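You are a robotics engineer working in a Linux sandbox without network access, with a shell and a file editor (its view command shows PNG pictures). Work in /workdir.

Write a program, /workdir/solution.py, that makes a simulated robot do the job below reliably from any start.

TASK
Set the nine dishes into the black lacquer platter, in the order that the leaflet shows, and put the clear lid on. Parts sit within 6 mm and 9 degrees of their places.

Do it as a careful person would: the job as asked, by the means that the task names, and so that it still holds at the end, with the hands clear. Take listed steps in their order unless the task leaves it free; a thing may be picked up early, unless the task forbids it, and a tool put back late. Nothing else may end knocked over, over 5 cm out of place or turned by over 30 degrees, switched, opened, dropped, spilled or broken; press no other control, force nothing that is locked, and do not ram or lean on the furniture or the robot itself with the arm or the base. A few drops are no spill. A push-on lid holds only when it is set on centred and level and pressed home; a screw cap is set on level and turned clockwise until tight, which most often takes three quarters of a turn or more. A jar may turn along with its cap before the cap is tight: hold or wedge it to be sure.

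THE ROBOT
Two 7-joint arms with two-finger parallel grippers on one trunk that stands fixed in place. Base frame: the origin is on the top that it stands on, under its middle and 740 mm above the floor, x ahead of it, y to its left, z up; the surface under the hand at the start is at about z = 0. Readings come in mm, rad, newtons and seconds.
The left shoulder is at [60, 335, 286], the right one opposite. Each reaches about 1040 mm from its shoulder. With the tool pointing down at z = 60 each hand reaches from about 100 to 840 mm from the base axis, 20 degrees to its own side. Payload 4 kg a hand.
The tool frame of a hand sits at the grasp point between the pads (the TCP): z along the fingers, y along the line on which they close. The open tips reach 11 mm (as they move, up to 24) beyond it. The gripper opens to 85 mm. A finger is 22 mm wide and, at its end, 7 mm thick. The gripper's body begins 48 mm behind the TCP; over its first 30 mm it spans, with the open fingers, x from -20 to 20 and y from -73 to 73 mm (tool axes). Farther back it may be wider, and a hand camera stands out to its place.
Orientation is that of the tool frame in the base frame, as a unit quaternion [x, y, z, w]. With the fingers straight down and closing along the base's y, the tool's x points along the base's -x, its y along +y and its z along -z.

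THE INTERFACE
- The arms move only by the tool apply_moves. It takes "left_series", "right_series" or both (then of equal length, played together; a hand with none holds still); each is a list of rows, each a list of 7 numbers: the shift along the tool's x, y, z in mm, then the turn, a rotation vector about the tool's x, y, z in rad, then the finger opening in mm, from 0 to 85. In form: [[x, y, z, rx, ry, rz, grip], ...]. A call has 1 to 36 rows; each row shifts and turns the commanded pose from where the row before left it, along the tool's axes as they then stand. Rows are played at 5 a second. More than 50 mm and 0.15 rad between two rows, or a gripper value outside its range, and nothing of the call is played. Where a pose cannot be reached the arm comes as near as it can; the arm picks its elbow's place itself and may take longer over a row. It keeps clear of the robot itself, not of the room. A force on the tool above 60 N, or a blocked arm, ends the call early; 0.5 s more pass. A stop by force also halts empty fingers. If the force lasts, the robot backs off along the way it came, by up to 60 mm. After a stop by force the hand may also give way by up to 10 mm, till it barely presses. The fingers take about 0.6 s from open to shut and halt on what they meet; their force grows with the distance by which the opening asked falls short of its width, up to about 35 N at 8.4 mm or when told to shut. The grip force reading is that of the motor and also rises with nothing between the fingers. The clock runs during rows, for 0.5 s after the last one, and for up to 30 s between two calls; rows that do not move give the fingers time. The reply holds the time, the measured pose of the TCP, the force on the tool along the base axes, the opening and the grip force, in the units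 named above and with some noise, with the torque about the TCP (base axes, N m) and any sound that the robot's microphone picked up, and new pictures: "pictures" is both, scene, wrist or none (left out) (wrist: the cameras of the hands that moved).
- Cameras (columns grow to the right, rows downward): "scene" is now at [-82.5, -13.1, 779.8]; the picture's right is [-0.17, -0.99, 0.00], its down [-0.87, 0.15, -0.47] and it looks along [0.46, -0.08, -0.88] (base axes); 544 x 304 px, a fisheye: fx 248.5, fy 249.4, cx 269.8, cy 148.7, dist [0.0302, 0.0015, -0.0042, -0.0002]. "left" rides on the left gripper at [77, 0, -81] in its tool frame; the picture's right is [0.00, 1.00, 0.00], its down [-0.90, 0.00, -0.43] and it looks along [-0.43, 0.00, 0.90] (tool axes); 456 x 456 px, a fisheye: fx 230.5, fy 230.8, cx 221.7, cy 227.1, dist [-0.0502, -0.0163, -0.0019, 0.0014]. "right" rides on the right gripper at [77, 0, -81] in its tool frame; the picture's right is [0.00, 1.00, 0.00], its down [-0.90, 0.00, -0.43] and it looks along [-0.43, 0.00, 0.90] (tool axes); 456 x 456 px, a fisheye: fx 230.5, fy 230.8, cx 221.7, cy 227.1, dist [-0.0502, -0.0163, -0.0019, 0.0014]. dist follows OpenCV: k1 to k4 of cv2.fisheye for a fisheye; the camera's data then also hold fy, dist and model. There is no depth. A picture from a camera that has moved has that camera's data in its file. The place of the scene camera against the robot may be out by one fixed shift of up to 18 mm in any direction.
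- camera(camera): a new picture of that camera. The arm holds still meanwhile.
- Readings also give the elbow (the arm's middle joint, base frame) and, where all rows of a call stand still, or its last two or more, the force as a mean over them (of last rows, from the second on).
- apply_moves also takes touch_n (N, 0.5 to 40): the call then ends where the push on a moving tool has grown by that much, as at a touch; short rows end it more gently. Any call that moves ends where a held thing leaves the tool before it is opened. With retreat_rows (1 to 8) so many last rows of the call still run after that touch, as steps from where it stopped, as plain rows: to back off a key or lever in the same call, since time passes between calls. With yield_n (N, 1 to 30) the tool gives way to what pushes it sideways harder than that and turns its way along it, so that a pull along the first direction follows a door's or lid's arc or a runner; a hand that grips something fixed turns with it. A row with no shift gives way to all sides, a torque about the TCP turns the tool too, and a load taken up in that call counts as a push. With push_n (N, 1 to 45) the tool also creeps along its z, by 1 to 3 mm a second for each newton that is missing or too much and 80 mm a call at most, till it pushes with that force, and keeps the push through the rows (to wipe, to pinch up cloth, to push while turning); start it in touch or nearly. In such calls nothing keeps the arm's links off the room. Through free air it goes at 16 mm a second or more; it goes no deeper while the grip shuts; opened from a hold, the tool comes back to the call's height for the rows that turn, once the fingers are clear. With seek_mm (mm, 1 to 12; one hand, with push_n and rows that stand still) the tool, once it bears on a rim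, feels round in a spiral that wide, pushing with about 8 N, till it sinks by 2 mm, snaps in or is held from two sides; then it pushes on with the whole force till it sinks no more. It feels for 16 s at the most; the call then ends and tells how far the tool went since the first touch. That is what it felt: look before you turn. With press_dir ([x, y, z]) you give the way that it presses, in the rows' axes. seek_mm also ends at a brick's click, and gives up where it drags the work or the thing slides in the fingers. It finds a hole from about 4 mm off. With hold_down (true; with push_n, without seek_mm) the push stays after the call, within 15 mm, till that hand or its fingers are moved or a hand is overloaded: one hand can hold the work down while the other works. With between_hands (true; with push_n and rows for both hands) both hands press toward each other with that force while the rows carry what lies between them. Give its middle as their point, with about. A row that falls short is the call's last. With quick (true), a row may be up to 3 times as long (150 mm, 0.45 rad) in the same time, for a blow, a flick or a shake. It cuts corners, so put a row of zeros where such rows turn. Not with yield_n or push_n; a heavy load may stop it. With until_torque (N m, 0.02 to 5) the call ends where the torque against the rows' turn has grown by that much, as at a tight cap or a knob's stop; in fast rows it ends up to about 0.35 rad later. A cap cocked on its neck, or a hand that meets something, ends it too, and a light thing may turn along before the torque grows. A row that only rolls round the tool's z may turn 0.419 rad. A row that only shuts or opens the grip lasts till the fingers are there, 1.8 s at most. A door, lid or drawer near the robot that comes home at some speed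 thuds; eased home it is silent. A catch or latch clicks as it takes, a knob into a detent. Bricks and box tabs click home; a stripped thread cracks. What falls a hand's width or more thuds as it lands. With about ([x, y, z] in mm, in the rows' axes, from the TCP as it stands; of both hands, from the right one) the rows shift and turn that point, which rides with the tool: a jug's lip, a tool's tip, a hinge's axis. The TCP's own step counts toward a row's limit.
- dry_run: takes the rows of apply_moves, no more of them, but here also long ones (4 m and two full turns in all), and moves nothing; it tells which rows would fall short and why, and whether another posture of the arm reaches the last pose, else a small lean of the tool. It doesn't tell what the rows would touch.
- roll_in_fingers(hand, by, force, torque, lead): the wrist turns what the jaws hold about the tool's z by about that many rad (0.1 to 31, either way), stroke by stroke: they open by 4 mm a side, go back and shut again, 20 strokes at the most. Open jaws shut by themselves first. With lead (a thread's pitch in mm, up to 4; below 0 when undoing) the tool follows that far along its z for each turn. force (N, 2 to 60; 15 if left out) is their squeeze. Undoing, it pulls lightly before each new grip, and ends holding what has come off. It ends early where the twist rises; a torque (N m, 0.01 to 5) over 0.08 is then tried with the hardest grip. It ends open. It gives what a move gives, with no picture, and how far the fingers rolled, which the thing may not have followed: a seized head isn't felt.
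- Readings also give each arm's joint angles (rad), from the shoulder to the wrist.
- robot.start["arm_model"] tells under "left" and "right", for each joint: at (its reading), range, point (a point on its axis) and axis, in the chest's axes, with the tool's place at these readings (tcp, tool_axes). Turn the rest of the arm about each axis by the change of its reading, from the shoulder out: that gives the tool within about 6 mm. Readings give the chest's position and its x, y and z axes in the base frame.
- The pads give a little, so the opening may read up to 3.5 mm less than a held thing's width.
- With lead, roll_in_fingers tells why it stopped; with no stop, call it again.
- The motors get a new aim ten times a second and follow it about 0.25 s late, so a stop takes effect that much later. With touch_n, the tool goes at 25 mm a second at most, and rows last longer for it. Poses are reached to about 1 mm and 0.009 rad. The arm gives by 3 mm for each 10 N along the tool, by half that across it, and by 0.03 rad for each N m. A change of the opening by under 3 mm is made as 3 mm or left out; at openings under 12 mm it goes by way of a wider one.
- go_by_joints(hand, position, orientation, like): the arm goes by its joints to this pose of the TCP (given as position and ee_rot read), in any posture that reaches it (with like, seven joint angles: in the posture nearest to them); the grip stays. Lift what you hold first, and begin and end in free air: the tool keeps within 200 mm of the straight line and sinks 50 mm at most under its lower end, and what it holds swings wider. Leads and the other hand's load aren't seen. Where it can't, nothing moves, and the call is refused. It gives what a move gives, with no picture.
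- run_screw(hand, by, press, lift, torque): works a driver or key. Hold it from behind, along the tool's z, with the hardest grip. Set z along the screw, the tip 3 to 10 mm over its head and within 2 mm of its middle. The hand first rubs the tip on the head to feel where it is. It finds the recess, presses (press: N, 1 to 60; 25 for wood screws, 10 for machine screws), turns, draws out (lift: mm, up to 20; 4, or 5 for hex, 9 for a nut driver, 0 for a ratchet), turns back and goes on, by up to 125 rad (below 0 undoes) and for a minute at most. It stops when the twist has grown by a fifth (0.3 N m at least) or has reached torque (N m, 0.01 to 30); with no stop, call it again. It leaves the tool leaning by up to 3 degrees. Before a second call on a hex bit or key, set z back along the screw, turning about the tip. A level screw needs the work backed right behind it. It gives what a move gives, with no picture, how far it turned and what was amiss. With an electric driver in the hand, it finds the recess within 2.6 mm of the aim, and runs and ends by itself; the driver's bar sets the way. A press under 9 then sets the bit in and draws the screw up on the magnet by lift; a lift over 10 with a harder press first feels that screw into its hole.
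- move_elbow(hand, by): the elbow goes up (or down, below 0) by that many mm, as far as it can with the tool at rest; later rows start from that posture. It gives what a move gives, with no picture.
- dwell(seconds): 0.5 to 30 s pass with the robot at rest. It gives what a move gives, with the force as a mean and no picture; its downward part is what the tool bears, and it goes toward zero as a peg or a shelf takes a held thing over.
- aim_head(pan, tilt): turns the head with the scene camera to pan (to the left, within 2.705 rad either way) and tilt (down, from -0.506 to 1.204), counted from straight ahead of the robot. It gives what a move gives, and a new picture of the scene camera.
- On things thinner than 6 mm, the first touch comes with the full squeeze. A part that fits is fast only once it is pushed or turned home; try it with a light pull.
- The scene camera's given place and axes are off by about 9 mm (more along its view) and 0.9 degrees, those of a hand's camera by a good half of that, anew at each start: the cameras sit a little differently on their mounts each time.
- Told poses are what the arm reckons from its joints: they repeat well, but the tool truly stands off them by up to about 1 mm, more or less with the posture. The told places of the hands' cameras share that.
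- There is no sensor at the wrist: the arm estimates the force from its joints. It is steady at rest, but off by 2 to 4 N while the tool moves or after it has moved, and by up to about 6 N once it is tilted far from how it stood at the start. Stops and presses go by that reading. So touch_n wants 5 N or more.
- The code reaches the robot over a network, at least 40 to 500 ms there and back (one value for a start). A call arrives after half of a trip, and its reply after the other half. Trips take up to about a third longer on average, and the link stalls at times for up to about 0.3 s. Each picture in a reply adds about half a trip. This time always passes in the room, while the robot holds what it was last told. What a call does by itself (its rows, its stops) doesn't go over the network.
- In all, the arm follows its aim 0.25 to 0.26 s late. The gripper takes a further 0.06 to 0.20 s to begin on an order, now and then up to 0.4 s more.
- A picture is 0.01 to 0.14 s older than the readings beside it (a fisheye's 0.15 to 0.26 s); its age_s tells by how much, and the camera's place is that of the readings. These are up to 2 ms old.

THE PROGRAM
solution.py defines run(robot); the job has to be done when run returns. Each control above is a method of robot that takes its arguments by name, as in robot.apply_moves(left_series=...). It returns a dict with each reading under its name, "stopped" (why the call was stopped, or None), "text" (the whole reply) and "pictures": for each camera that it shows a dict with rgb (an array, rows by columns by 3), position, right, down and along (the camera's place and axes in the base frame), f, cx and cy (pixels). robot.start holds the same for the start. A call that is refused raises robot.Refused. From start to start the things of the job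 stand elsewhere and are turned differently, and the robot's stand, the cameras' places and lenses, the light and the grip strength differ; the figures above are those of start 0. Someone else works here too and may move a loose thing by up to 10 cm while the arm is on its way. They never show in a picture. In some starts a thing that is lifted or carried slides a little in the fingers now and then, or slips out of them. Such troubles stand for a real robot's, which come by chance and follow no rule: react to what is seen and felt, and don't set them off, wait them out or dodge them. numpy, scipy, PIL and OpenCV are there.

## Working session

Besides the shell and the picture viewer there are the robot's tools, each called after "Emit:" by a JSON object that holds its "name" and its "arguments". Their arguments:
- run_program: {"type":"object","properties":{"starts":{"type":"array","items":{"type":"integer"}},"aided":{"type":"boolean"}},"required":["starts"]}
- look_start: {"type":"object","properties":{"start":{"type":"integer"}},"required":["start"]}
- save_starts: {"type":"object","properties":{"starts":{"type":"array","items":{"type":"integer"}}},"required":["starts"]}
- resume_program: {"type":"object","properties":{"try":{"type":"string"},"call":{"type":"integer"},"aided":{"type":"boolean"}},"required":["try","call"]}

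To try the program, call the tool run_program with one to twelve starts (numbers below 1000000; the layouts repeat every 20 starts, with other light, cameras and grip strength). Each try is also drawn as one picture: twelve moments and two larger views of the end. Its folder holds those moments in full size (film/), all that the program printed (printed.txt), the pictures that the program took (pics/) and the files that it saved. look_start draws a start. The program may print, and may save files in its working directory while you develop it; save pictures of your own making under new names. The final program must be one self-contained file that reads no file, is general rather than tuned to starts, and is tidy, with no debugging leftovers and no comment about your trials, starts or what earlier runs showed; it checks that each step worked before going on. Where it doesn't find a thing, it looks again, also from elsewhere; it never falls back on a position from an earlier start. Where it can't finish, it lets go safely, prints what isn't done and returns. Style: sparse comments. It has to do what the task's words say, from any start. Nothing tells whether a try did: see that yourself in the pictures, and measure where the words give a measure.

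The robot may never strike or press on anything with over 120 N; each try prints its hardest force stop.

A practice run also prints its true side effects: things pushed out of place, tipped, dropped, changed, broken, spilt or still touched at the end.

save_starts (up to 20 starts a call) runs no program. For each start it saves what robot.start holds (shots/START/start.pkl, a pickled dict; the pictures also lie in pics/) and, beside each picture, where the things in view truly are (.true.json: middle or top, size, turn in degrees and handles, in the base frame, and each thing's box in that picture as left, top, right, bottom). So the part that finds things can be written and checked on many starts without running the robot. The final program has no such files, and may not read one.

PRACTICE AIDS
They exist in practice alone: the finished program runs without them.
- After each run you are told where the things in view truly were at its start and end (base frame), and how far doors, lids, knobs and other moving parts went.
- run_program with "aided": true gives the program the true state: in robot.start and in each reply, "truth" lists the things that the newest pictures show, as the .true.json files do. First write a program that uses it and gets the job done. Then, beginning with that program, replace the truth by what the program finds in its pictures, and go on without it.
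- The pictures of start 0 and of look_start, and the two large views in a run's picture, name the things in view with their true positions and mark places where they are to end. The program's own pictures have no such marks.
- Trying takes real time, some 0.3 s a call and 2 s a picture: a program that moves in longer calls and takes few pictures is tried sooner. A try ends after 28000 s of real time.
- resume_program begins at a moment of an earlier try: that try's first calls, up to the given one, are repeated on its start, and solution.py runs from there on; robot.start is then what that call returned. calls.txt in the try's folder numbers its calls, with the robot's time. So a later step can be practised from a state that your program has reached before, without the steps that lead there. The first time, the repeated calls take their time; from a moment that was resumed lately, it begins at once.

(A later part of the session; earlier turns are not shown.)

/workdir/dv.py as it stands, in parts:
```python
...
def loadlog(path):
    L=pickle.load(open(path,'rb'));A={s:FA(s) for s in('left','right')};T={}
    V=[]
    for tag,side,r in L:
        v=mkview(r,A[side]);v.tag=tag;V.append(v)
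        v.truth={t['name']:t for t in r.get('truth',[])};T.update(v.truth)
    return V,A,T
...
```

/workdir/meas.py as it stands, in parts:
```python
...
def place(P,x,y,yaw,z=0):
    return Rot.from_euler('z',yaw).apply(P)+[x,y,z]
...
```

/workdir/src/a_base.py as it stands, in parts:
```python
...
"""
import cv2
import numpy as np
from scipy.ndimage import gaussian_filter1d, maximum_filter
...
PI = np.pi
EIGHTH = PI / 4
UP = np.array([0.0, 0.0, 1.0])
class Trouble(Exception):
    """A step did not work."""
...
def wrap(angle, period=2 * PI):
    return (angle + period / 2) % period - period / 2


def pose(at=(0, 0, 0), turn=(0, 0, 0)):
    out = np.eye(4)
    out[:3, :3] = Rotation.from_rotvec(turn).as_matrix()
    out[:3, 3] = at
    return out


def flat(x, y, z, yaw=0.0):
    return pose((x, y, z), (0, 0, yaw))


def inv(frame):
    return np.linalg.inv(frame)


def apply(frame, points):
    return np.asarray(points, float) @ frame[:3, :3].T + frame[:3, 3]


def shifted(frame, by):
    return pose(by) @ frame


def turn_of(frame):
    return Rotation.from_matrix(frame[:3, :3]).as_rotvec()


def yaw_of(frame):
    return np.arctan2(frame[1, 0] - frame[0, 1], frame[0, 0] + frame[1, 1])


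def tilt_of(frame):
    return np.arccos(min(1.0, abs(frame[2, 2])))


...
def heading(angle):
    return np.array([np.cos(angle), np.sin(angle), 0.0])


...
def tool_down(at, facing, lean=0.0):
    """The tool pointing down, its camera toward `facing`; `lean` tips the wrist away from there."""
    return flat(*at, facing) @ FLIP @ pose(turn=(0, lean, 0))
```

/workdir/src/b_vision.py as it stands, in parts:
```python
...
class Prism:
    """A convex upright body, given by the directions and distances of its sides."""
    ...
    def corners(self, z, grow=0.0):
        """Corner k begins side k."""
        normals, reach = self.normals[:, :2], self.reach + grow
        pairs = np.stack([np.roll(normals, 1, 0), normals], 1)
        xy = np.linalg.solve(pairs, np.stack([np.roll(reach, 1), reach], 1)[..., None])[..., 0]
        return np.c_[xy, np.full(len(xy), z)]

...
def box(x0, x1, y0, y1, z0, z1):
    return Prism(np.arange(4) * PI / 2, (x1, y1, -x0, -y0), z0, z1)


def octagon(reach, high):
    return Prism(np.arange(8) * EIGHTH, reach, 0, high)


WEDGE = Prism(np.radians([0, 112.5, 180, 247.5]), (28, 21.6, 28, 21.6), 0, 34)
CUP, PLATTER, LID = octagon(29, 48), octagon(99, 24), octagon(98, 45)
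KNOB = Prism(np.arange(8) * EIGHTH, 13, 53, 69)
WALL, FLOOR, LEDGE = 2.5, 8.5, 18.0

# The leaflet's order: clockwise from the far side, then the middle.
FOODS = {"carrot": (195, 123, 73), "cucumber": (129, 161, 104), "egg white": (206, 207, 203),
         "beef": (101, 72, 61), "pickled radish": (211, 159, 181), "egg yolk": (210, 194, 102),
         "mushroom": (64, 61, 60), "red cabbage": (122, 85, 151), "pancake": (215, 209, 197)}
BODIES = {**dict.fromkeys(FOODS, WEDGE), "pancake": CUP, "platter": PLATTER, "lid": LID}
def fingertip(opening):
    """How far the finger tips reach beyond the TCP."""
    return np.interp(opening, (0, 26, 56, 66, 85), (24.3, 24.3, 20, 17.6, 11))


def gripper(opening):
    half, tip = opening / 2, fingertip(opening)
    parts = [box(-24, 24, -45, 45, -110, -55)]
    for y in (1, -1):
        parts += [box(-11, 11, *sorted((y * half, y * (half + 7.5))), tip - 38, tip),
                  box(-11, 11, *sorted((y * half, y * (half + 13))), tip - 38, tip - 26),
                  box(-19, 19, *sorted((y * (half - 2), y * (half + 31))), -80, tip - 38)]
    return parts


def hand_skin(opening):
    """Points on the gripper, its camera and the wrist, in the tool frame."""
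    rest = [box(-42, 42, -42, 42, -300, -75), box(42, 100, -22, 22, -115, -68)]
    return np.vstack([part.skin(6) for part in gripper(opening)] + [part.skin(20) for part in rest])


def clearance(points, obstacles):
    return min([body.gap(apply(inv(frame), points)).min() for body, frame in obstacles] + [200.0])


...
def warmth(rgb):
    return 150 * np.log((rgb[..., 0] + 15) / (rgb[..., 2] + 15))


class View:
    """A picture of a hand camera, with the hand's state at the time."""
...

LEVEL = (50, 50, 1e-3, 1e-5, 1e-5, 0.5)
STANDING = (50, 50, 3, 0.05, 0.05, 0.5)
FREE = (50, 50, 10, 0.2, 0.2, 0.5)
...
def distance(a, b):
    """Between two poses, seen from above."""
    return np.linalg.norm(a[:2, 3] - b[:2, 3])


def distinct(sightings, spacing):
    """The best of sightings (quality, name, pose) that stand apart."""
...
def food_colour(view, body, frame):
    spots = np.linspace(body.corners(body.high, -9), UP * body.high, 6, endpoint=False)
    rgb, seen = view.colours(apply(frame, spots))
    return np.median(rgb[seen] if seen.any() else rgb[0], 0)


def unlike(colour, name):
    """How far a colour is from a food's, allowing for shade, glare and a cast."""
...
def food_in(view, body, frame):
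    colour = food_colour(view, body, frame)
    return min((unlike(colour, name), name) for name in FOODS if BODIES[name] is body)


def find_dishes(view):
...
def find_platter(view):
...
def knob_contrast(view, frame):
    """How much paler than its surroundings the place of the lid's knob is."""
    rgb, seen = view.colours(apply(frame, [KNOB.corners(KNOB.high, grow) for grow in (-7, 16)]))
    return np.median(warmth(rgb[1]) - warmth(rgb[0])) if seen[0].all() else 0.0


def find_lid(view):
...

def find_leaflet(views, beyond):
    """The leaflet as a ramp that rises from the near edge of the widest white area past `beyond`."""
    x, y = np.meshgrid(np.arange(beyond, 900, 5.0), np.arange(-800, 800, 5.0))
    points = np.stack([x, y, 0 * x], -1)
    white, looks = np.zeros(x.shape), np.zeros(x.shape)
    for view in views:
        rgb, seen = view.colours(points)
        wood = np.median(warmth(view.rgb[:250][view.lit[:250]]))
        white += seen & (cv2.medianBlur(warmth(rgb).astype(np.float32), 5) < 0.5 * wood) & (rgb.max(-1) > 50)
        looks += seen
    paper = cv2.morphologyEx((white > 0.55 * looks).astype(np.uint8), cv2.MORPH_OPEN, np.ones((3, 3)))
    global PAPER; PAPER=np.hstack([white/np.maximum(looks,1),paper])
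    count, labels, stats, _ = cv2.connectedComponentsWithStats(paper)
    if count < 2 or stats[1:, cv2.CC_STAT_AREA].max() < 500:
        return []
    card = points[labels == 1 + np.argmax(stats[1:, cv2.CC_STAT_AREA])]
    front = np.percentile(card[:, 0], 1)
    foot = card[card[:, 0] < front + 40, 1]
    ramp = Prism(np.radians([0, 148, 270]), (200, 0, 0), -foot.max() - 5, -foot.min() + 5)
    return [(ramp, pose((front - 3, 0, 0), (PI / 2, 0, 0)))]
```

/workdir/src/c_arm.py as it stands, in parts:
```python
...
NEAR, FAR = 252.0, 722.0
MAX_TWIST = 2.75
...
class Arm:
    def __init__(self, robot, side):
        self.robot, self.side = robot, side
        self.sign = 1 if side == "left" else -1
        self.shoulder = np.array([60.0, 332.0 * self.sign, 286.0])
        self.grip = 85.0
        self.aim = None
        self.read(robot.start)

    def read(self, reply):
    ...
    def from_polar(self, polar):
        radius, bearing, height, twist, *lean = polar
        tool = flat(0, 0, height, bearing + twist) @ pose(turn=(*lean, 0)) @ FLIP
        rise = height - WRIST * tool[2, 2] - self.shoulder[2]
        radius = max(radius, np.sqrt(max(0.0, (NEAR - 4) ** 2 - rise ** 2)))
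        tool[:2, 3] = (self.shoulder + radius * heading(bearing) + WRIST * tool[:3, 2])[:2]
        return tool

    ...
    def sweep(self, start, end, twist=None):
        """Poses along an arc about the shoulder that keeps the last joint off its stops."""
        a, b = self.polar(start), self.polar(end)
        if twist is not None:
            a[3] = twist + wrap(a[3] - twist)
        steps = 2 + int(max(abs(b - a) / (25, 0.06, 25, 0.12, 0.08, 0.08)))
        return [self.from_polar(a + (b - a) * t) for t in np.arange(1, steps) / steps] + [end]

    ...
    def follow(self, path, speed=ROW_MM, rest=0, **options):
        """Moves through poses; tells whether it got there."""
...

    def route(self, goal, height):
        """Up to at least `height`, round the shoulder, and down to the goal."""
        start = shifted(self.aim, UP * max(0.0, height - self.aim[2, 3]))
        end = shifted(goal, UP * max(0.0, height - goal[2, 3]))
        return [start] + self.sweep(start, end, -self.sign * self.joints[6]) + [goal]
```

View /workdir/v/b.png

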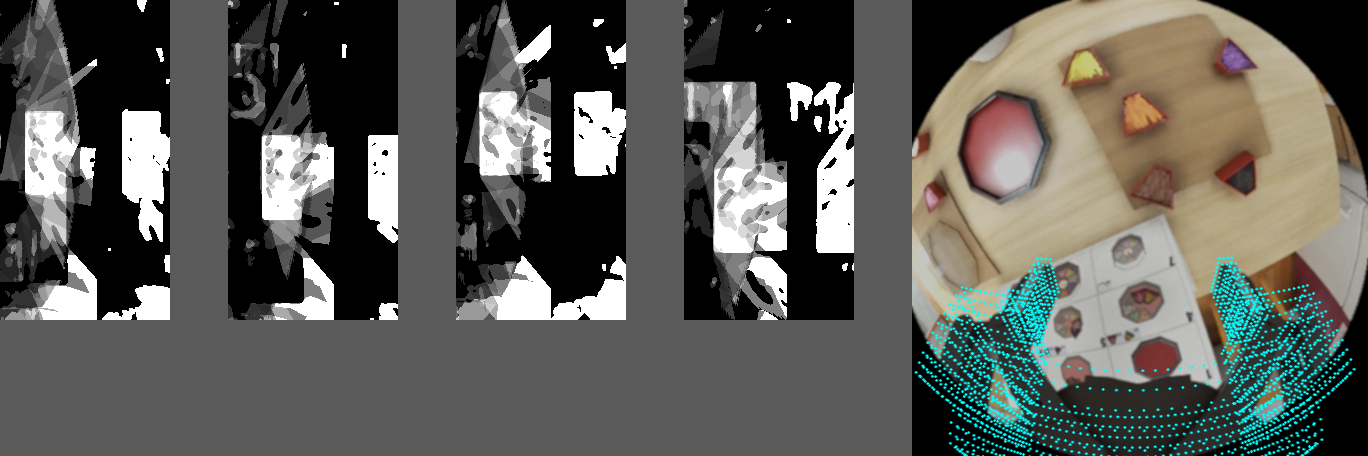

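```bash
cd /workdir; python - <<'E'
s=open('src/b_vision.py').read()
s=s.replace("box(-24, 24, -45, 45, -110, -55)","box(-22, 22, -45, 45, -110, -50)")
s=s[:s.index('def find_leaflet')]+'''def find_leaflet(views):
    """The leaflet as an obstacle: a ramp that rises from the near edge of a wide white area."""
    x, y = np.meshgrid(np.arange(300, 900, 5.0), np.arange(-900, 900, 5.0))
    white, looks = np.zeros(x.shape), np.zeros(x.shape)
    for view in views:
        rgb, seen = view.colours(np.stack([x, y, 0 * x], -1))
        wood = np.median(warmth(view.rgb[:250][view.lit[:250]]))
        white += seen & (warmth(rgb) < 0.5 * wood) & (rgb.max(-1) > 50)
        looks += seen
    half = LEAFLET_WIDTH // 10
    kernel = np.full((2 * half + 17, 17), -1.0)
    kernel[8:-8, 8:] = 1
    score = cv2.filter2D(np.where(looks > 0, white / np.maximum(looks, 1) - 0.5, 0), -1, kernel)
    at = np.unravel_index(score.argmax(), score.shape)
    if score[at] < 0.15 * kernel.size:
        return []
    ramp = Prism(np.radians([0, 148, 270]), (200, 0, 0), -LEAFLET_WIDTH / 2 - 10, LEAFLET_WIDTH / 2 + 10)
    return [(ramp, pose((x[at] - 6, y[at], 0), (PI / 2, 0, 0)))]
'''
s=s.replace("WALL, FLOOR, LEDGE = 2.5, 8.5, 18.0\n","WALL, FLOOR, LEDGE, LIP = 2.5, 8.5, 18.0, 24.0\nLEAFLET_WIDTH = 420\n")
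open('src/b_vision.py','w').write(s)
s=open('src/c_arm.py').read()
s=s.replace("        self.aim = None\n","        self.aim = None\n        self.mount = np.eye(4)\n",1)
s=s.replace('''        radius = max(radius, np.sqrt(max(0.0, (NEAR - 4) ** 2 - rise ** 2)))
''','''        radius = np.clip(radius, np.sqrt(max(190 ** 2, NEAR ** 2 - rise ** 2)), np.sqrt(FAR ** 2 - rise ** 2))
''')
s=s[:s.index("    def route(self")]+'''    def within_reach(self, tool):
        return self.from_polar(self.polar(tool))

    def route(self, goal, height, start=None):
        """Up to at least `height`, round the shoulder, and down to the goal."""
        twist = -self.sign * self.joints[6] if start is None else None
        first, last = [self.within_reach(shifted(end, UP * max(0.0, height - end[2, 3])))
                       for end in (self.aim if start is None else start, goal)]
        return [first] + self.sweep(first, last, twist) + [goal]

    def can_follow(self, path):
        kept = np.unique(np.linspace(0, len(path) - 1, 36).round().astype(int))
        stops = [self.aim] + [path[i] for i in kept]
        steps = [inv(a) @ b for a, b in zip(stops, stops[1:])]
        rows = [[*map(float, step[:3, 3]), *map(float, turn_of(step)), self.grip] for step in steps]
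        return "fall short" not in self.robot.dry_run(**{self.side + "_series": rows})["text"]

    def set_grip(self, opening):
        self.grip = float(opening)
        self.follow([], rest=3)

    def picture(self):
        return View(self.robot.camera(camera=self.side)["pictures"][self.side], self)
'''
s=s.replace('''        if twist is not None:
            a[3] = twist + wrap(a[3] - twist)
''','''        if twist is not None and abs(a[3]) > MAX_TWIST:
            a[3] = twist + wrap(a[3] - twist)
''')
open('src/c_arm.py','w').write(s)
E
cat > t8.py <<'E'
from dv import *
for s in (0,4,5,17):
    V,A,T=loadlog(f'runs/005_start{s}/log.pkl')
    L=find_leaflet([v for v in V if v.tag in('survey','park')]);t=T['platter leaflet']
    print(s,L[0][1][:2,3],'true',t['centre'][0]-96.5,t['centre'][1])
L=pickle.load(open('runs/004_start0/log1.pkl','rb'));print({k:v for k,v in L[5][2].items() if k in('text','taken')})
E
python t8.py
cat > src/d_job.py <<'E'

# ---------------------------------------------------------------- the job

# Per body: width across the pads, opening to go over it, height of the pads' middle, leans to try.
Hold = namedtuple("Hold", "width opening height leans")
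LEANS = (0, 0.12, -0.12, 0.25, -0.25, 0.4, -0.4, 0.55, -0.55, 0.7, -0.7)
HOLDS = {WEDGE: Hold(56, 66, 27, LEANS), CUP: Hold(58, 68, 43, LEANS), LID: Hold(26, 44, 58, LEANS[:7])}
SLOT_RADIUS = 58.5
NUDGED = 100.0
Plan = namedtuple("Plan", "cost arm grasp target")


def symmetries(body):
    return [flat(0, 0, 0, k * EIGHTH) for k in range(1 if body is WEDGE else 8)]


def look_alikes(body, frame):
    """A wedge is nearly a triangle, so each of its long sides may have been taken for another."""
    turns = (0, 112.5, -112.5) if body is WEDGE else (0,)
    return [frame @ flat(4.6, 0, 0, np.radians(turn)) @ flat(-4.6, 0, 0) for turn in turns]


def grasps(body):
    """Poses of the tool on a body, each with its lean."""
    hold = HOLDS[body]
    pads = pose(UP * (6 - fingertip(hold.width)))
    for lean in hold.leans:
        for facing in (PI / 2, -PI / 2) if body is WEDGE else np.arange(8) * EIGHTH:
            for aside in (0, -2, 2) if body is WEDGE else (0,):
                yield tool_down((0, aside, hold.height), facing, lean) @ pads, lean


class Job:
    def __init__(self, robot):
        self.robot = robot
        self.arms = [Arm(robot, "left"), Arm(robot, "right")]
        self.active = None
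        self.things, self.done, self.leaflet, self.overview = {}, [], [], []
        self.surveys = 0
        self.carried = self.held = None

    # ------------------------------------------------------------ what stands where

    def obstacles(self, but=None, opaque=False):
        things = {name: frame for name, frame in self.things.items() if name not in (but, self.carried)}
        bodies = [(BODIES[name], frame) for name, frame in things.items() if not (opaque and name == "lid")]
        return bodies + self.leaflet + ([(KNOB, things["lid"])] if "lid" in things else [])

    def place_of(self, name):
        if name in ("lid", "pancake"):
            return self.things["platter"] @ flat(0, 0, LEDGE if name == "lid" else FLOOR)
        turn = flat(0, 0, 0, -EIGHTH * list(FOODS).index(name))
        return self.things["platter"] @ turn @ flat(SLOT_RADIUS, 0, FLOOR)

    def in_place(self, name):
        off = inv(self.place_of(name)) @ self.things[name]
        turn = wrap(yaw_of(off), 2 * PI if BODIES[name] is WEDGE else EIGHTH)
        return np.hypot(*off[:2, 3]) < 4 and abs(off[2, 3]) < 3.5 and abs(turn) < 0.1 and tilt_of(off) < 0.08

    def move_platter(self, frame):
        """Notes a new pose of the platter, and so of all that it holds."""
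        change = frame @ inv(self.things["platter"])
        for name in ["platter", *self.done]:
            self.things[name] = change @ self.things[name]

    def adopt_platter(self, frame, views):
        """Takes that of the eight alike poses which suits the dishes already set, else the one facing ahead."""
        def misfit(option):
            change = option @ inv(self.things["platter"])
            return sum(min(unlike(food_colour(view, WEDGE, change @ self.things[name]), name) for view in views)
                       for name in self.done if BODIES[name] is WEDGE) + 0.1 * abs(yaw_of(option))

        level = flat(*frame[:2, 3], 0, yaw_of(frame))
        self.things.setdefault("platter", level)
        self.move_platter(min((level @ turn for turn in symmetries(PLATTER)), key=misfit))

    # ------------------------------------------------------------ getting about

    def use(self, arm):
        if self.active not in (None, arm):
            self.park(self.active)
        self.active = arm

    def park(self, arm):
        self.travel(arm, arm.from_polar([330, 1.15 * arm.sign, 300, 0, 0, 0]))

    def safe_route(self, arm, goal, start=None, load=None):
        """The lowest route that passes over all things near it, even if they have been pushed about."""
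        skin = np.vstack([hand_skin(arm.grip)[::5]] + ([] if load is None else [load]))
        for height in range(60, 300, 12):
            route = arm.route(goal, height, start)
            if all(self.passes(apply(tool, skin), load is not None) for tool in route[:-1]):
                break
        return route

    def passes(self, points, loaded):
        low = points[points[:, 2] < points[:, 2].min() + 30]
        for body, frame in self.obstacles():
            if body in (WEDGE, CUP, PLATTER, LID, KNOB):
                top = apply(frame, body.corners(body.high))[:, 2].max() + (10 if loaded else 20)
                if low[:, 2].min() < top and clearance(low * (1, 1, 0) + UP * (frame[2, 3] + body.high),
                                                       [(body, frame)]) < NUDGED:
                    return False
        return clearance(points, self.leaflet) > 12

    def travel(self, arm, goal):
        load = apply(self.held, BODIES[self.carried].skin(20)) if self.carried else None
        if not arm.follow(self.safe_route(arm, goal, load=load), rest=2):
            raise Trouble(f"the {arm.side} hand did not get through ({arm.reply['stopped'] or 'out of reach'})")

    def look(self, arm, tool):
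        self.use(arm)
        self.travel(arm, tool)
        return arm.picture()

    def look_at(self, arm, point, height, aside, away_from=None):
        """A picture of a point from `height` above it, with the camera `aside` off the vertical."""
        options = []
        now = arm.polar(arm.aim)[3]
        bearing = np.arctan2(*(point - arm.shoulder)[1::-1])
        for twist in np.linspace(-2.4, 2.4, 13):
            facing = bearing + twist
            tool = arm.within_reach(tool_down(point + (aside - 77) * heading(facing) + UP * (height - 81), facing))
            eye = apply(tool, (77, 0, -81))
            cost = np.linalg.norm(eye - point - aside * heading(facing) - UP * height) + 6 * abs(twist - now)
            if away_from is not None:
                cost += max(0.0, 90 - np.linalg.norm(eye - away_from.eye))
            if abs(arm.polar(tool)[3]) < MAX_TWIST and clearance(apply(tool, hand_skin(85)), self.leaflet) > 15:
                options.append((cost, tool))
        for _, tool in sorted(options, key=lambda option: option[0]):
            self.use(arm)
            if arm.can_follow(self.safe_route(arm, tool)):
                return self.look(arm, tool)
        raise Trouble("there is no place to look from")

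    def arm_for(self, frame):
        """The arm that works best over a place."""
        def ease(arm):
            return min(arm.slack(tool_down((*frame[:2, 3], 60), 0)), 40) + 25 * (arm is self.active)
        return max(self.arms, key=ease)

    # ------------------------------------------------------------ looking

    def take_overview(self):
        """Pictures of the whole table, from other places each time."""
        radius, height, twist, turn = [(290, 270, 0, 0), (380, 250, 1.0, 0.2), (330, 230, -1.0, -0.2)][self.surveys % 3]
        self.surveys += 1
        self.overview = []
        for arm in sorted(self.arms, key=lambda arm: arm is not self.active):
            for bearing in (-1.1, -0.4, 0.35, 1.1):
                polar = [radius, arm.sign * (bearing + turn), height, arm.sign * twist, 0, 0]
                try:
                    self.overview.append(self.look(arm, arm.from_polar(polar)))
                except Trouble as trouble:
                    print("A view is left out:", trouble)
        self.leaflet = self.leaflet or find_leaflet(self.overview)
        sightings = [(sighting, view) for view in self.overview for sighting in find_platter(view)]
        if not sightings:
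            raise Trouble("the platter is not to be seen")
        (_, _, frame), view = min(sightings, key=lambda s: distance(s[0][2], s[1].frame) - 500 * s[0][0])
        self.adopt_platter(frame, [view])

    def read_overview(self):
        """Tells the dishes apart by their colours, each food once, and finds the lid."""
        sightings = [(*sighting, view) for view in self.overview for sighting in find_dishes(view)]
        dishes = distinct(sightings, 40)
        costs = np.full((len(FOODS), len(dishes)), 20.0)
        for j, (_, kind, frame, _) in enumerate(dishes):
            same = [s for s in sightings if distance(s[2], frame) < 25 and BODIES[s[1]] is BODIES[kind]]
            colours = [food_colour(view, BODIES[kind], at) for _, _, at, view in same]
            sure = min(1.0, sum(s[0] - 0.45 for s in same))
            for i, name in enumerate(FOODS):
                if BODIES[name] is BODIES[kind]:
                    costs[i, j] = min(20.0, min(unlike(colour, name) for colour in colours) - 4 * sure)
        for i, j in zip(*linear_sum_assignment(costs)):
            if costs[i, j] < 2.5 and list(FOODS)[i] not in self.done:
                self.things[list(FOODS)[i]] = dishes[j][2]
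        lids = [s for view in self.overview for s in find_lid(view)
                if distance(s[2], self.things["platter"]) > 150 or len(self.done) == len(FOODS)]
        if lids:
            def backing(lid):
                return lid[0] + sum(s[0] - 0.5 for s in lids if distance(s[2], lid[2]) < 30)
            self.things["lid"] = max(lids, key=backing)[2]

    def calibrate(self, arm):
        """Finds how the arm's camera sits on its mount, from views of the platter."""
        centre = self.things["platter"][:3, 3]
        bearing = np.arctan2(*(centre - arm.shoulder)[1::-1])
        views = [self.look(arm, arm.within_reach(tool_down(centre + UP * z - back * heading(bearing + twist),
                                                           bearing + twist)))
                 for twist, z, back in ((-1.6, 190, 40), (-1.6, 105, -30), (0, 100, 50), (1.6, 105, -30), (1.6, 190, 60))]
        frame, _ = fit(PLATTER, self.things["platter"], views, LEVEL, (30, 24, 16, 12, 8, 5, 3, 2, 2), arm=arm)
        if min(fit(PLATTER, frame, [view], FIXED, (2,))[1] for view in views) < 0.6:
            arm.mount = np.eye(4)
            raise Trouble(f"the {arm.side} camera's views of the platter disagree")
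        self.move_platter(frame)

    def prepare(self):
        for arm in self.arms:
            self.park(arm)
        waiting = self.arms[::-1]
        for _ in range(5):
            try:
                self.take_overview()
                while waiting:
                    self.calibrate(waiting[0])
                    waiting.pop(0)
                self.read_overview()
                if all(name in self.things for name in BODIES):
                    return
            except Trouble as trouble:
                print("Looking again:", trouble)
        if waiting:
            raise Trouble("the cameras could not be checked against the platter")

    def measure(self, name, views, guesses, least):
        """The best fit of a thing to the views from some rough poses, or None."""
        body, others = BODIES[name], self.obstacles(name, opaque=True)
        others = [other for other in others if other[0] is not body or min(distance(other[1], g) for g in guesses) > 30]
        frame, support = max((fit(body, guess, views, FREE if len(views) > 1 else STANDING,
                                  (10, 7, 5, 3, 2, 2), others) for guess in guesses), key=lambda f: f[1])
        if support < least:
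            return None
        if body is LID:
            return frame if max(knob_contrast(view, frame) for view in views) > 8 else None
        return frame if min(food_in(view, body, frame) for view in views)[1] == name else None

    def locate(self, name):
        """Measures a thing from two sides, and notes where its neighbours stand."""
        if name not in self.things:
            self.take_overview()
            self.read_overview()
        if name not in self.things:
            raise Trouble(f"the {name} is not to be seen")
        body, rough = BODIES[name], self.things.pop(name)
        self.things[name] = rough
        arm = self.arm_for(rough)
        first = self.look_at(arm, apply(rough, UP * body.high), 240 if body is LID else 190, 20)
        sightings = find_dishes(first) + (find_lid(first) if name == "lid" else [])
        guesses = [rough] + [frame for _, kind, frame in sightings if kind == name]
        for quality, kind, frame in sightings:
            if quality > 0.75 and kind not in (name, *self.done):
                self.things[kind] = frame
        frame = self.measure(name, [first], [g for guess in guesses for g in look_alikes(body, guess)], 0.5)
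        if frame is not None:
            self.things[name] = frame
            second = self.look_at(arm, apply(frame, UP * body.high), 170 if body is LID else 150, 85, first)
            frame = self.measure(name, [first, second], look_alikes(body, frame), 0.7)
            if frame is None:
                raise Trouble(f"two views of the {name} disagree")
            self.things[name] = frame
            return
        del self.things[name]
        raise Trouble(f"the {name} is not where it was")

    def check_platter(self, view):
        """Measures the platter anew; tells whether it was found."""
        others = self.obstacles("platter", opaque=True)
        frame, support = fit(PLATTER, self.things["platter"], [view], LEVEL, (8, 5, 3, 2, 2), others)
        if support > 0.6:
            self.move_platter(frame)
        return support > 0.6

    def find_platter_again(self, arm):
        view = self.look_at(arm, self.things["platter"][:3, 3], 330, 20)
        sightings = find_platter(view)
        if not sightings:
            raise Trouble("the platter is not where it was")
        self.adopt_platter(sightings[0][2], [view])

    # ------------------------------------------------------------ planning

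    def strain(self, arm, tool, name):
        """The cost of having the tool at a pose to take or leave a thing; infinite where it can't be."""
        slack = min(arm.slack(tool), arm.slack(shifted(tool, UP * 50)) + 4)
        twist = abs(arm.polar(tool)[3])
        if slack < 0 or twist > MAX_TWIST or tilt_of(tool) > 0.9:
            return np.inf
        hold = HOLDS[BODIES[name]]
        points = apply(tool, np.vstack([hand_skin(hold.opening), hand_skin(hold.width)]))
        near = [other for other in self.obstacles(name) if distance(other[1], tool) < 400]
        room = min(clearance(points, near), points[:, 2].min() - 9)
        if room < -1:
            return np.inf
        return 0.1 * max(0, 25 - slack) + 4 * max(0, twist - 1.9) + 0.2 * twist + 8 / (room + 2)

    def plans(self, name, targets):
        """Ways to take a thing and leave it at one of the targets, best first."""
        plans = []
        for arm in self.arms:
            for grasp, lean in grasps(BODIES[name]):
                cost = 14 * abs(lean) + 2 * (lean < 0) + 2 * (arm is not self.active)
                if len(plans) >= 8 and cost > sorted(plan.cost for plan in plans)[7]:
                    continue
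                cost += self.strain(arm, self.things[name] @ grasp, name)
                if cost < np.inf:
                    best = min(((self.strain(arm, target @ grasp, name) + extra, i)
                                for i, (target, extra) in enumerate(targets)), default=(np.inf, 0))
                    if best[0] < np.inf:
                        plans.append(Plan(cost + best[0], arm, grasp, targets[best[1]][0]))
        return sorted(plans, key=lambda plan: plan.cost)

    def free_spots(self, name):
        """Clear places on the table, among the things on it, from which an upright hand can go on."""
        body, goal = BODIES[name], self.place_of(name)
        takers = [arm for arm in self.arms if arm.slack(tool_down(apply(goal, UP * 60), 0)) > 0]
        radius = np.linalg.norm(body.corners(0), axis=1).max()
        disc = np.vstack([octagon(share * radius, 0).corners(0) for share in (0.3, 0.7, 1.1)])
        spots = []
        for x in range(100, 520, 20):
            for y in range(-600, 601, 20):
                spot = flat(x, y, 0)
                room = clearance(apply(spot, octagon(radius, 0).corners(10)), self.obstacles(name))
                if (room < 15 or cv2.pointPolygonTest(self.table, (x, y), False) < 0
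                        or not any(arm.slack(tool_down((x, y, 60), 0)) > 25 for arm in takers)):
                    continue
                patches = [view.colours(apply(spot, disc[None])) for view in self.overview]
                rough = min([np.ptp(np.log(rgb[..., 1] + 10)) for rgb, seen in patches if seen.all()] + [1.0])
                way = distance(spot, self.things[name]) + 0.5 * distance(spot, goal)
                spots.append((10 * max(0, rough - 0.12) + 0.06 * max(0, 60 - room) + 0.004 * way, name, spot))
        return [(spot, -cost) for cost, _, spot in distinct([(-cost, name, spot) for cost, _, spot in spots], 50)]

    def resting_places(self, name, yaw):
        return [(spot @ flat(0, 0, 0, yaw + k * PI / 3), cost + 0.2 * abs(k))
                for spot, cost in self.free_spots(name)[:10] for k in range(-2, 4)]

    def choose(self, name):
        """A plan that the arm can carry out: to the thing's place, or else to a spot on the way."""
        for direct in (True, False):
            targets = ([(self.place_of(name) @ turn, 0) for turn in symmetries(BODIES[name])] if direct
                       else self.resting_places(name, yaw_of(self.things[name])))
            for plan in self.plans(name, targets)[:12]:
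                taking, leaving = self.things[name] @ plan.grasp, plan.target @ plan.grasp
                self.use(plan.arm)
                if plan.arm.can_follow(plan.arm.route(taking, 120) + plan.arm.route(leaving, 120, taking)):
                    return plan, direct
        raise Trouble(f"no hand can take the {name}")

    # ------------------------------------------------------------ handling

    def creep(self, arm, path, speed=5.0, force=9):
        """Moves until something is felt; tells whether the way was free."""
        free = arm.follow(path, speed, touch_n=force)
        if self.carried and arm.width < HOLDS[BODIES[self.carried]].width - 8:
            raise Trouble(f"the {self.carried} slipped out")
        return free

    def pick(self, name, plan):
        arm, body, hold = plan.arm, BODIES[name], HOLDS[BODIES[name]]
        arm.grip = float(hold.opening)
        view = self.look(arm, self.things[name] @ pose(UP * 36) @ plan.grasp)
        frame, support = fit(body, self.things[name], [view], SETTLED, (5, 3, 2, 2), self.obstacles(name, True))
        if support < 0.55:
            raise Trouble(f"the {name} has moved")
        self.things[name] = frame
        if not self.creep(arm, [frame @ pose(UP * 28) @ plan.grasp, frame @ plan.grasp]):
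            arm.follow([shifted(arm.aim, 36 * frame[:3, 2])])
            raise Trouble(f"the fingers met something beside the {name}")
        arm.set_grip(hold.width - 10)
        if not hold.width - 5 < arm.width < hold.width + 2.5:
            self.let_go(arm, hold.opening + 6, frame[:3, 2])
            raise Trouble(f"the fingers missed the {name}")
        self.carried, self.held = name, inv(plan.grasp)
        arm.follow([shifted(arm.aim, 14 * frame[:3, 2])], 7)

    def let_go(self, arm, opening, up=UP):
        if self.carried:
            self.things[self.carried] = arm.now @ self.held
        self.carried = None
        arm.set_grip(opening)
        arm.follow([arm.within_reach(shifted(arm.aim, 40 * up))], 14)

    def check_hold(self, view):
        """Measures how the carried thing sits in the fingers."""
        body = BODIES[self.carried]
        guesses = [self.held @ pose((0, 0, -sunk)) for sunk in (0, 5)]
        frame, support = max((fit(body, view.tool @ guess, [view], IN_HAND, (14, 10, 6, 4, 3, 2))
                              for guess in guesses), key=lambda f: f[1])
        if support < 0.45:
            raise Trouble(f"the {self.carried} sits badly in the fingers")
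        self.held = inv(view.tool) @ frame
        if body is not LID:
            view.blockers.append((body, frame))

    def bring(self, arm, frame):
        """The tool pose that has the carried thing at `frame`."""
        return frame @ inv(self.held)

    def hover(self, arm, name, turn, offset):
        """Holds the thing over its place until a picture shows both to be lined up."""
        for _ in range(4):
            before = self.place_of(name) @ turn
            view = self.look(arm, arm.within_reach(self.bring(arm, before @ pose(offset))))
            self.check_hold(view)
            if not self.check_platter(view):
                self.find_platter_again(arm)
            elif distance(before, self.place_of(name)) < 8:
                if self.strain(arm, self.bring(arm, self.place_of(name) @ turn), name) == np.inf:
                    raise Trouble(f"the {name} can't be set in as it is held")
                return
        raise Trouble("the platter could not be made out")

    def height_over(self, arm, target):
        return (inv(target) @ arm.now @ self.held)[2, 3]

    def set_wedge(self, arm, name):
        """Down a little outside its place, in between its neighbours, and out to the platter's wall."""
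        side = -1.5 if len(self.done) < 7 else 0.0
        self.hover(arm, name, np.eye(4), (4, side, 46))
        target = self.place_of(name)

        def via(*stops):
            return [self.bring(arm, target @ pose(stop)) for stop in stops]

        rim = LIP - FLOOR + 3
        arm.follow(via((4, side, 40)), 15)
        if not self.creep(arm, via((4, side, rim)), 3):
            raise Trouble(f"the {name} met a neighbour")
        for inward in (1.2, 2.2, 3.2):
            self.creep(arm, via((-inward, 0, rim)), 2)
            if self.creep(arm, via((-inward, 0, 3)), 2) or self.height_over(arm, target) < 5:
                break
            arm.follow(via((-inward, 0, rim)), 5)
        else:
            raise Trouble(f"the {name} does not go in")
        self.creep(arm, via((0.8, 0, 2.5)), 1)
        self.creep(arm, via((0.5, 0, -5)), 1, 6)
        self.let_go(arm, 64)

    def set_centred(self, arm, name, turn):
        """Lowers the pancake dish or the lid, trying a little to each side where it catches."""
        high = 46 if name == "pancake" else 50
        self.hover(arm, name, turn, (0, 0, high))
        target = self.place_of(name) @ turn
        start = 38 if name == "pancake" else 11
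        arm.follow([self.bring(arm, target @ pose(UP * (high - 4)))], 15)
        for shift in [0 * UP] + [size * heading(k * PI / 2 + size) for size in (1.7, 3) for k in range(4)]:
            self.creep(arm, [self.bring(arm, target @ pose(shift + UP * start))], 3)
            self.creep(arm, [self.bring(arm, target @ pose(shift + UP * 3))], 2)
            if self.height_over(arm, target) < 4:
                self.creep(arm, [self.bring(arm, target @ pose(shift - UP * 6))], 1, 6)
            if self.height_over(arm, target) < 2.5:
                break
            arm.follow([shifted(arm.aim, UP * 5)], 5)
        else:
            raise Trouble(f"the {name} does not go in")
        if name == "lid":
            arm.follow([], rest=8, push_n=20, press_dir=list(-arm.now[2, :3]))
        self.let_go(arm, HOLDS[BODIES[name]].opening)

    def set_down(self, arm, spot):
        """Leaves the carried thing on the table or a board."""
        view = self.look(arm, arm.within_reach(self.bring(arm, shifted(spot, UP * 70))))
        try:
            self.check_hold(view)
        except Trouble as trouble:
            print("Setting down by feel:", trouble)
        if not self.creep(arm, [self.bring(arm, shifted(spot, UP * z)) for z in (65, 16)]):
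            raise Trouble("the spot is taken")
        self.creep(arm, [self.bring(arm, shifted(spot, UP * -8))], 1.5, 6)
        self.let_go(arm, HOLDS[BODIES[self.carried]].opening)

    def empty_hand(self):
        """After a trouble: sets down what is still held, or notes where it was lost."""
        arm, name = self.active, self.carried
        tried = []
        while self.carried:
            if arm.width < HOLDS[BODIES[name]].width - 8:
                lost = arm.now @ self.held
                self.let_go(arm, HOLDS[BODIES[name]].opening)
                self.things[name] = flat(*lost[:2, 3], 4, yaw_of(lost))
                return
            self.things[name] = arm.now @ self.held
            spots = [(self.strain(arm, self.bring(arm, spot), name) + cost, spot)
                     for spot, cost in self.resting_places(name, yaw_of(self.things[name]))
                     if all(distance(spot, other) > 40 for other in tried)]
            cost, spot = min(spots, key=lambda s: s[0], default=(np.inf, None))
            if cost == np.inf or len(tried) > 3:
                self.creep(arm, [shifted(arm.aim, -UP * (self.things[name][2, 3] + 8))], 3, 7)
                self.let_go(arm, HOLDS[BODIES[name]].opening)
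                return
            tried.append(spot)
            try:
                self.set_down(arm, spot)
            except Trouble as trouble:
                print("Trying another spot:", trouble)

    def confirm(self, arm, name):
        """Looks whether the thing stands in its place."""
        body = BODIES[name]
        view = self.look_at(arm, apply(self.things[name], UP * body.high), 190, 30)
        self.check_platter(view)
        frame = self.measure(name, [view], [self.place_of(name)], 0.6)
        if frame is not None:
            self.things[name] = frame
        return frame is not None and self.in_place(name)

    def deliver(self, name):
        for _ in range(12):
            try:
                self.locate(name)
                if self.in_place(name):
                    break
                plan, direct = self.choose(name)
                turn = inv(self.place_of(name)) @ plan.target
                self.pick(name, plan)
                if not direct:
                    self.set_down(plan.arm, plan.target)
                    continue
                if BODIES[name] is WEDGE:
                    self.set_wedge(plan.arm, name)
                else:
                    self.set_centred(plan.arm, name, turn)
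                if self.confirm(plan.arm, name):
                    break
            except Trouble as trouble:
                print("Trying again:", trouble)
                self.empty_hand()
        else:
            raise Trouble(f"the {name} could not be set in its place")
        self.done.append(name)

    def work(self):
        self.prepare()
        self.table = cv2.convexHull(np.float32([frame[:2, 3] for frame in self.things.values()]))
        for name in [*FOODS, "lid"]:
            self.deliver(name)


def run(robot):
    job = Job(robot)
    try:
        job.work()
    except (Trouble, robot.Refused) as trouble:
        print("Stopped:", trouble)
    missing = [name for name in [*FOODS, "lid"] if name not in job.done]
    print("Not done: " + ", ".join(missing) if missing else "The platter is filled and its lid is on.")
    job.empty_hand()
    for arm in job.arms:
        job.park(arm)
E
python - <<'E'
s=open('/workdir/src/b_vision.py').read()
s=s.replace('''LEVEL = (50''','''# How freely a fit may shift and turn a body about the middle of its top, or a camera on its mount.
FIXED = (1e-3,) * 3 + (1e-5,) * 3
SETTLED = (4, 4, 1, 0.015, 0.015, 0.05)
IN_HAND = (3, 3, 4, 0.1, 0.1, 0.05)
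LEVEL = (50''')
s=s.replace("def hand_skin","@lru_cache\ndef hand_skin")
open('/workdir/src/b_vision.py','w').write(s)
s=open('/workdir/src/a_base.py').read()
s=s.replace("import cv2\n","from collections import namedtuple\nfrom functools import lru_cache\n\nimport cv2\n")
open('/workdir/src/a_base.py','w').write(s)
E
cat > dev_hook.py <<'E'

import pickle as _pk, time as _tm, traceback as _tb, functools as _ft
np.set_printoptions(precision=1,suppress=True,linewidth=200)
_LOG=[];_OUT=open('debug.txt','w');_S={'tag':'','job':None,'clock':0,'truth':{}}
_print=print
def _log(*a):
    _print(f"{_S['clock']:6.1f}",*a,file=_OUT,flush=True)
def print(*a): _log('PRINT',*a);_print(*a)
def _tn(n): return {'lacquer platter':'platter','platter lid':'lid'}.get(n,n.replace(' dish',''))
def _p(f): return f"{f[:3,3].round(1)} yaw {np.degrees(yaw_of(f)):.1f} tilt {np.degrees(tilt_of(f)):.1f}"
def _err(n,f):
    t=_S['truth'].get(n)
    if not t: return ''
    b=BODIES[n];h=69 if b is LID else b.high
    return f" ERR {apply(f,[0,0,h/2])-t['centre']} {np.degrees(wrap(yaw_of(f)-np.radians(t['yaw']+90*(b is WEDGE)),2*PI if b is WEDGE else EIGHTH)):.1f} tilt {t['tilt']}"
class _R:
    def __init__(s,r): s.r=r;s.start=r.start;s.Refused=r.Refused;s.n=0
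    def __getattr__(s,k):
        def f(**kw):
            r=getattr(s.r,k)(**kw);s.n+=1
            _S['clock']=r.get('clock',_S['clock'])
            for t in r.get('truth',[]) or []: _S['truth'][_tn(t['name'])]=t
            if k=='apply_moves':
                sd='left' if 'left_series' in kw else 'right';o={a:b for a,b in kw.items() if 'series' not in a}
                extra=[l for l in r['text'].split('\n') if l and not l.startswith(('left','right','clock','chest','head'))]
                if o or r['stopped'] or extra: _log('   #',s.n,sd,len(kw[sd+'_series']),o,r[sd+'_position'],'F',r[sd+'_contact_force'],'w',r[sd+'_grip_width'],r[sd+'_grip_force'],r['stopped'] or '',str(extra)[:200] if extra else '')
            if k=='dry_run' and 'fall short' in r['text']: _log('   dry',r['text'][:260].replace('\n',' '))
            if k=='camera':
                sd=kw['camera'];a=[a for a in _S['job'].arms if a.side==sd][0];j=_S['job']
                _LOG.append((_S['tag'],sd,{**{q:v for q,v in a.reply.items() if q not in('text','pictures')},'pictures':r['pictures'],'truth':r.get('truth',[]),'mount':a.mount,'things':dict(j.things),'held':j.held,'carried':j.carried,'done':list(j.done)}))
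                _log('   pic',len(_LOG)-1,'#',s.n,sd,_S['tag'])
            return r
        return f
def _wrap(name,after=None):
    f=getattr(Job,name)
    def g(self,*a,**k):
        old=_S['tag'];_S['tag']=name+' '+' '.join(x for x in a if isinstance(x,str));t=_tm.process_time()
        try: r=f(self,*a,**k)
        finally: _S['tag']=old
        if after: _log(name,after(self,r,*a),f'({_tm.process_time()-t:.1f}s)')
        return r
    setattr(Job,name,g)
_wrap('take_overview',lambda j,r:_p(j.things['platter'])+str([f[:2,3] for b,f in j.leaflet]))
_wrap('read_overview',lambda j,r:''.join('\n          '+n+' '+_p(f)+_err(n,f) for n,f in j.things.items()))
_wrap('calibrate',lambda j,r,a:f"{a.side} {a.mount[:3,3]} {turn_of(a.mount)*1000} "+_err('platter',j.things['platter']))
_wrap('locate',lambda j,r,n:n+' '+_p(j.things[n])+_err(n,j.things[n]))
_wrap('choose',lambda j,r,n:f"{n} {r[0].arm.side} direct={r[1]} cost {r[0].cost:.1f} lean {tilt_of(r[0].grasp):.2f} take {r[0].arm.polar(j.things[n]@r[0].grasp).round(2).tolist()} leave {r[0].arm.polar(r[0].target@r[0].grasp).round(2).tolist()}")
_wrap('pick',lambda j,r,n,p:f"{n} w {p.arm.width} "+_p(j.things[n])+_err(n,j.things[n]))
_wrap('hover',lambda j,r,a,n,*_:'platter '+_p(j.things['platter'])+_err('platter',j.things['platter']))
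_wrap('set_wedge');_wrap('set_centred');_wrap('set_down');_wrap('find_platter_again',lambda j,r,a:_p(j.things['platter']))
_wrap('confirm',lambda j,r,a,n:f"{n} {r} off "+_p(inv(j.place_of(n))@j.things[n])+_err(n,j.things[n]))
_ch=Job.check_hold
def _ch2(j,v):
    h=j.held;_ch(j,v);d=inv(h)@j.held;_log('  hold change',apply(d,UP*BODIES[j.carried].high)-UP*BODIES[j.carried].high,np.degrees(turn_of(d)),_err(j.carried,v.tool@j.held))
Job.check_hold=_ch2
_lg=Job.let_go
def _lg2(j,a,*r):
    if j.carried and 'platter' in j.things: _log('  let go at',_p(inv(j.place_of(j.carried))@a.now@j.held))
    _lg(j,a,*r)
Job.let_go=_lg2
_fit=fit
def fit(body,frame,views,freedom,*a,**k):
    r=_fit(body,frame,views,freedom,*a,**k)
    if freedom in(SETTLED,IN_HAND,LEVEL,FREE): _log('     fit',{SETTLED:'settled',IN_HAND:'hand',LEVEL:'level',FREE:'free'}[freedom],round(r[1],2),(r[0]-frame)[:3,3])
    return r
_ji=Job.__init__
def _ji2(j,r): _ji(j,r);_S['job']=j
Job.__init__=_ji2
_run=run
def run(robot):
    try: _run(_R(robot))
    except Exception: print(_tb.format_exc())
    _pk.dump(_LOG,open('log.pkl','wb'));_print('clock',_S['clock'],'pics',len(_LOG))
E
cat > build.sh <<'E'
cd /workdir; cat src/a_base.py src/b_vision.py src/c_arm.py src/d_job.py > final.py; if [ "$1" = final ]; then cp final.py solution.py; else cat final.py dev_hook.py > solution.py; fi; python -m py_compile solution.py
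E
sh build.sh
```

```text
0 [524. -40.] true 538.5 -40.0
4 [534.  90.] true 538.5 88.0
5 [ 534. -135.] true 539.5 -135.0
17 [739. 895.] true 531.5 254.0
{'text': 'taken', 'taken': ''}
```

```bash
cd /workdir; python - <<'E'
s=open('src/b_vision.py').read()
s=s.replace('''def find_leaflet(views):
    """The leaflet as an obstacle: a ramp that rises from the near edge of a wide white area."""
    x, y = np.meshgrid(np.arange(300, 900, 5.0), np.arange(-900, 900, 5.0))
''','''def find_leaflet(views, platter):
    """The leaflet as an obstacle: a ramp that rises from the near edge of a wide white area behind the platter."""
    x, y = np.meshgrid(platter[0, 3] + np.arange(50, 450, 5.0), platter[1, 3] + np.arange(-450, 450, 5.0))
''')
s=s.replace('''    score = cv2.filter2D(np.where(looks > 0, white / np.maximum(looks, 1) - 0.5, 0), -1, kernel)
''','''    score = cv2.filter2D((white - 0.5 * looks) / (looks + 0.5), -1, kernel, borderType=cv2.BORDER_CONSTANT)
''').replace("0.15 * kernel.size","0.1 * kernel.size")
open('src/b_vision.py','w').write(s)
s=open('src/d_job.py').read()
s=s.replace("        self.leaflet = self.leaflet or find_leaflet(self.overview)\n","")
s=s.replace("""        self.adopt_platter(frame, [view])

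    def read_overview""","""        self.adopt_platter(frame, [view])
        self.leaflet = self.leaflet or find_leaflet(self.overview, frame)

    def read_overview""")
open('src/d_job.py','w').write(s)
E
sed -i "s/('survey','park')\])/('survey','park')],tframe(T['lacquer platter']))/" t8.py; python t8.py; sh build.sh
```

```text
0 [526. -40.] true 538.5 -40.0
4 [533.  90.] true 538.5 88.0
5 [ 537. -134.] true 539.5 -135.0
17 [526. 255.] true 531.5 254.0
{'text': 'taken', 'taken': ''}
```

Emit:
{"name": "run_program", "arguments": {"starts": [0], "aided": true}}

```text
start 0: the program ran to its end; ended at 527 s after 558 calls; force stops 0; side effects: none; picture: runs/006_start0/film.png
truly, at the start (base frame, mm): lacquer platter middle [317.0, -90.0, 12.0], turned 2.0 degrees; carrot dish middle [394.0, 279.0, 25.0], turned 161.0 degrees; cucumber dish middle [278.0, -472.0, 25.0], turned -174.0 degrees; egg white dish middle [56.0, 219.0, 17.0], turned -86.0 degrees; beef dish middle [505.0, 243.0, 25.0], turned 60.0 degrees; pickled radish dish middle [238.0, -276.0, 25.0], turned -89.0 degrees; egg yolk dish middle [146.0, 156.0, 17.0], turned 18.0 degrees; mushroom dish middle [324.0, 401.0, 23.0], turned -174.0 degrees; red cabbage dish middle [451.0, 376.0, 25.0], turned 176.0 degrees; pancake dish middle [239.0, -369.0, 32.0], turned -89.0 degrees; platter lid middle [462.0, -432.0, 41.0], turned -172.0 degrees; first platter board middle [360.0, 255.0, 4.0], turned -90.0 degrees; platter leaflet middle [635.0, -40.0, 133.0], turned -90.0 degrees; second platter board middle [347.0, -368.0, 4.0], turned -89.0 degrees
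truly, at the end (base frame, mm): lacquer platter middle [320.0, -90.0, 12.0], turned 3.0 degrees; carrot dish middle [378.0, -86.0, 25.0], turned -86.0 degrees; cucumber dish middle [364.0, -129.0, 25.0], turned -132.0 degrees; egg white dish middle [56.0, 219.0, 17.0], turned -86.0 degrees; beef dish middle [505.0, 243.0, 25.0], turned 60.0 degrees; pickled radish dish middle [238.0, -276.0, 25.0], turned -89.0 degrees; egg yolk dish middle [146.0, 156.0, 17.0], turned 18.0 degrees; mushroom dish middle [324.0, 401.0, 23.0], turned -174.0 degrees; red cabbage dish middle [451.0, 376.0, 25.0], turned 176.0 degrees; pancake dish middle [239.0, -369.0, 32.0], turned -89.0 degrees; platter lid middle [462.0, -432.0, 41.0], turned -172.0 degrees; second platter board middle [347.0, -368.0, 4.0], turned -89.0 degrees
Looking again: the left hand did not get through (out of reach)
Trying again: the egg white is not where it was
Trying again: the right hand did not get through (out of reach)
Trying again: no hand can take the egg white
Trying again: no hand can take the egg white
Trying again: no hand can take the egg white
Trying again: no hand can take the egg white
Trying again: no hand can take the egg white
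Trying again: no hand can take the egg white
Trying again: no hand can take the egg white
Trying again: no hand can take the egg white
Trying again: no hand can take the egg white
Trying again: no hand can take the egg white
Stopped: the egg white could not be set in its place
Not done: egg white, beef, pickled radish, egg yolk, mushroom, red cabbage, pancake, lid
clock 527.4 pics 65
```

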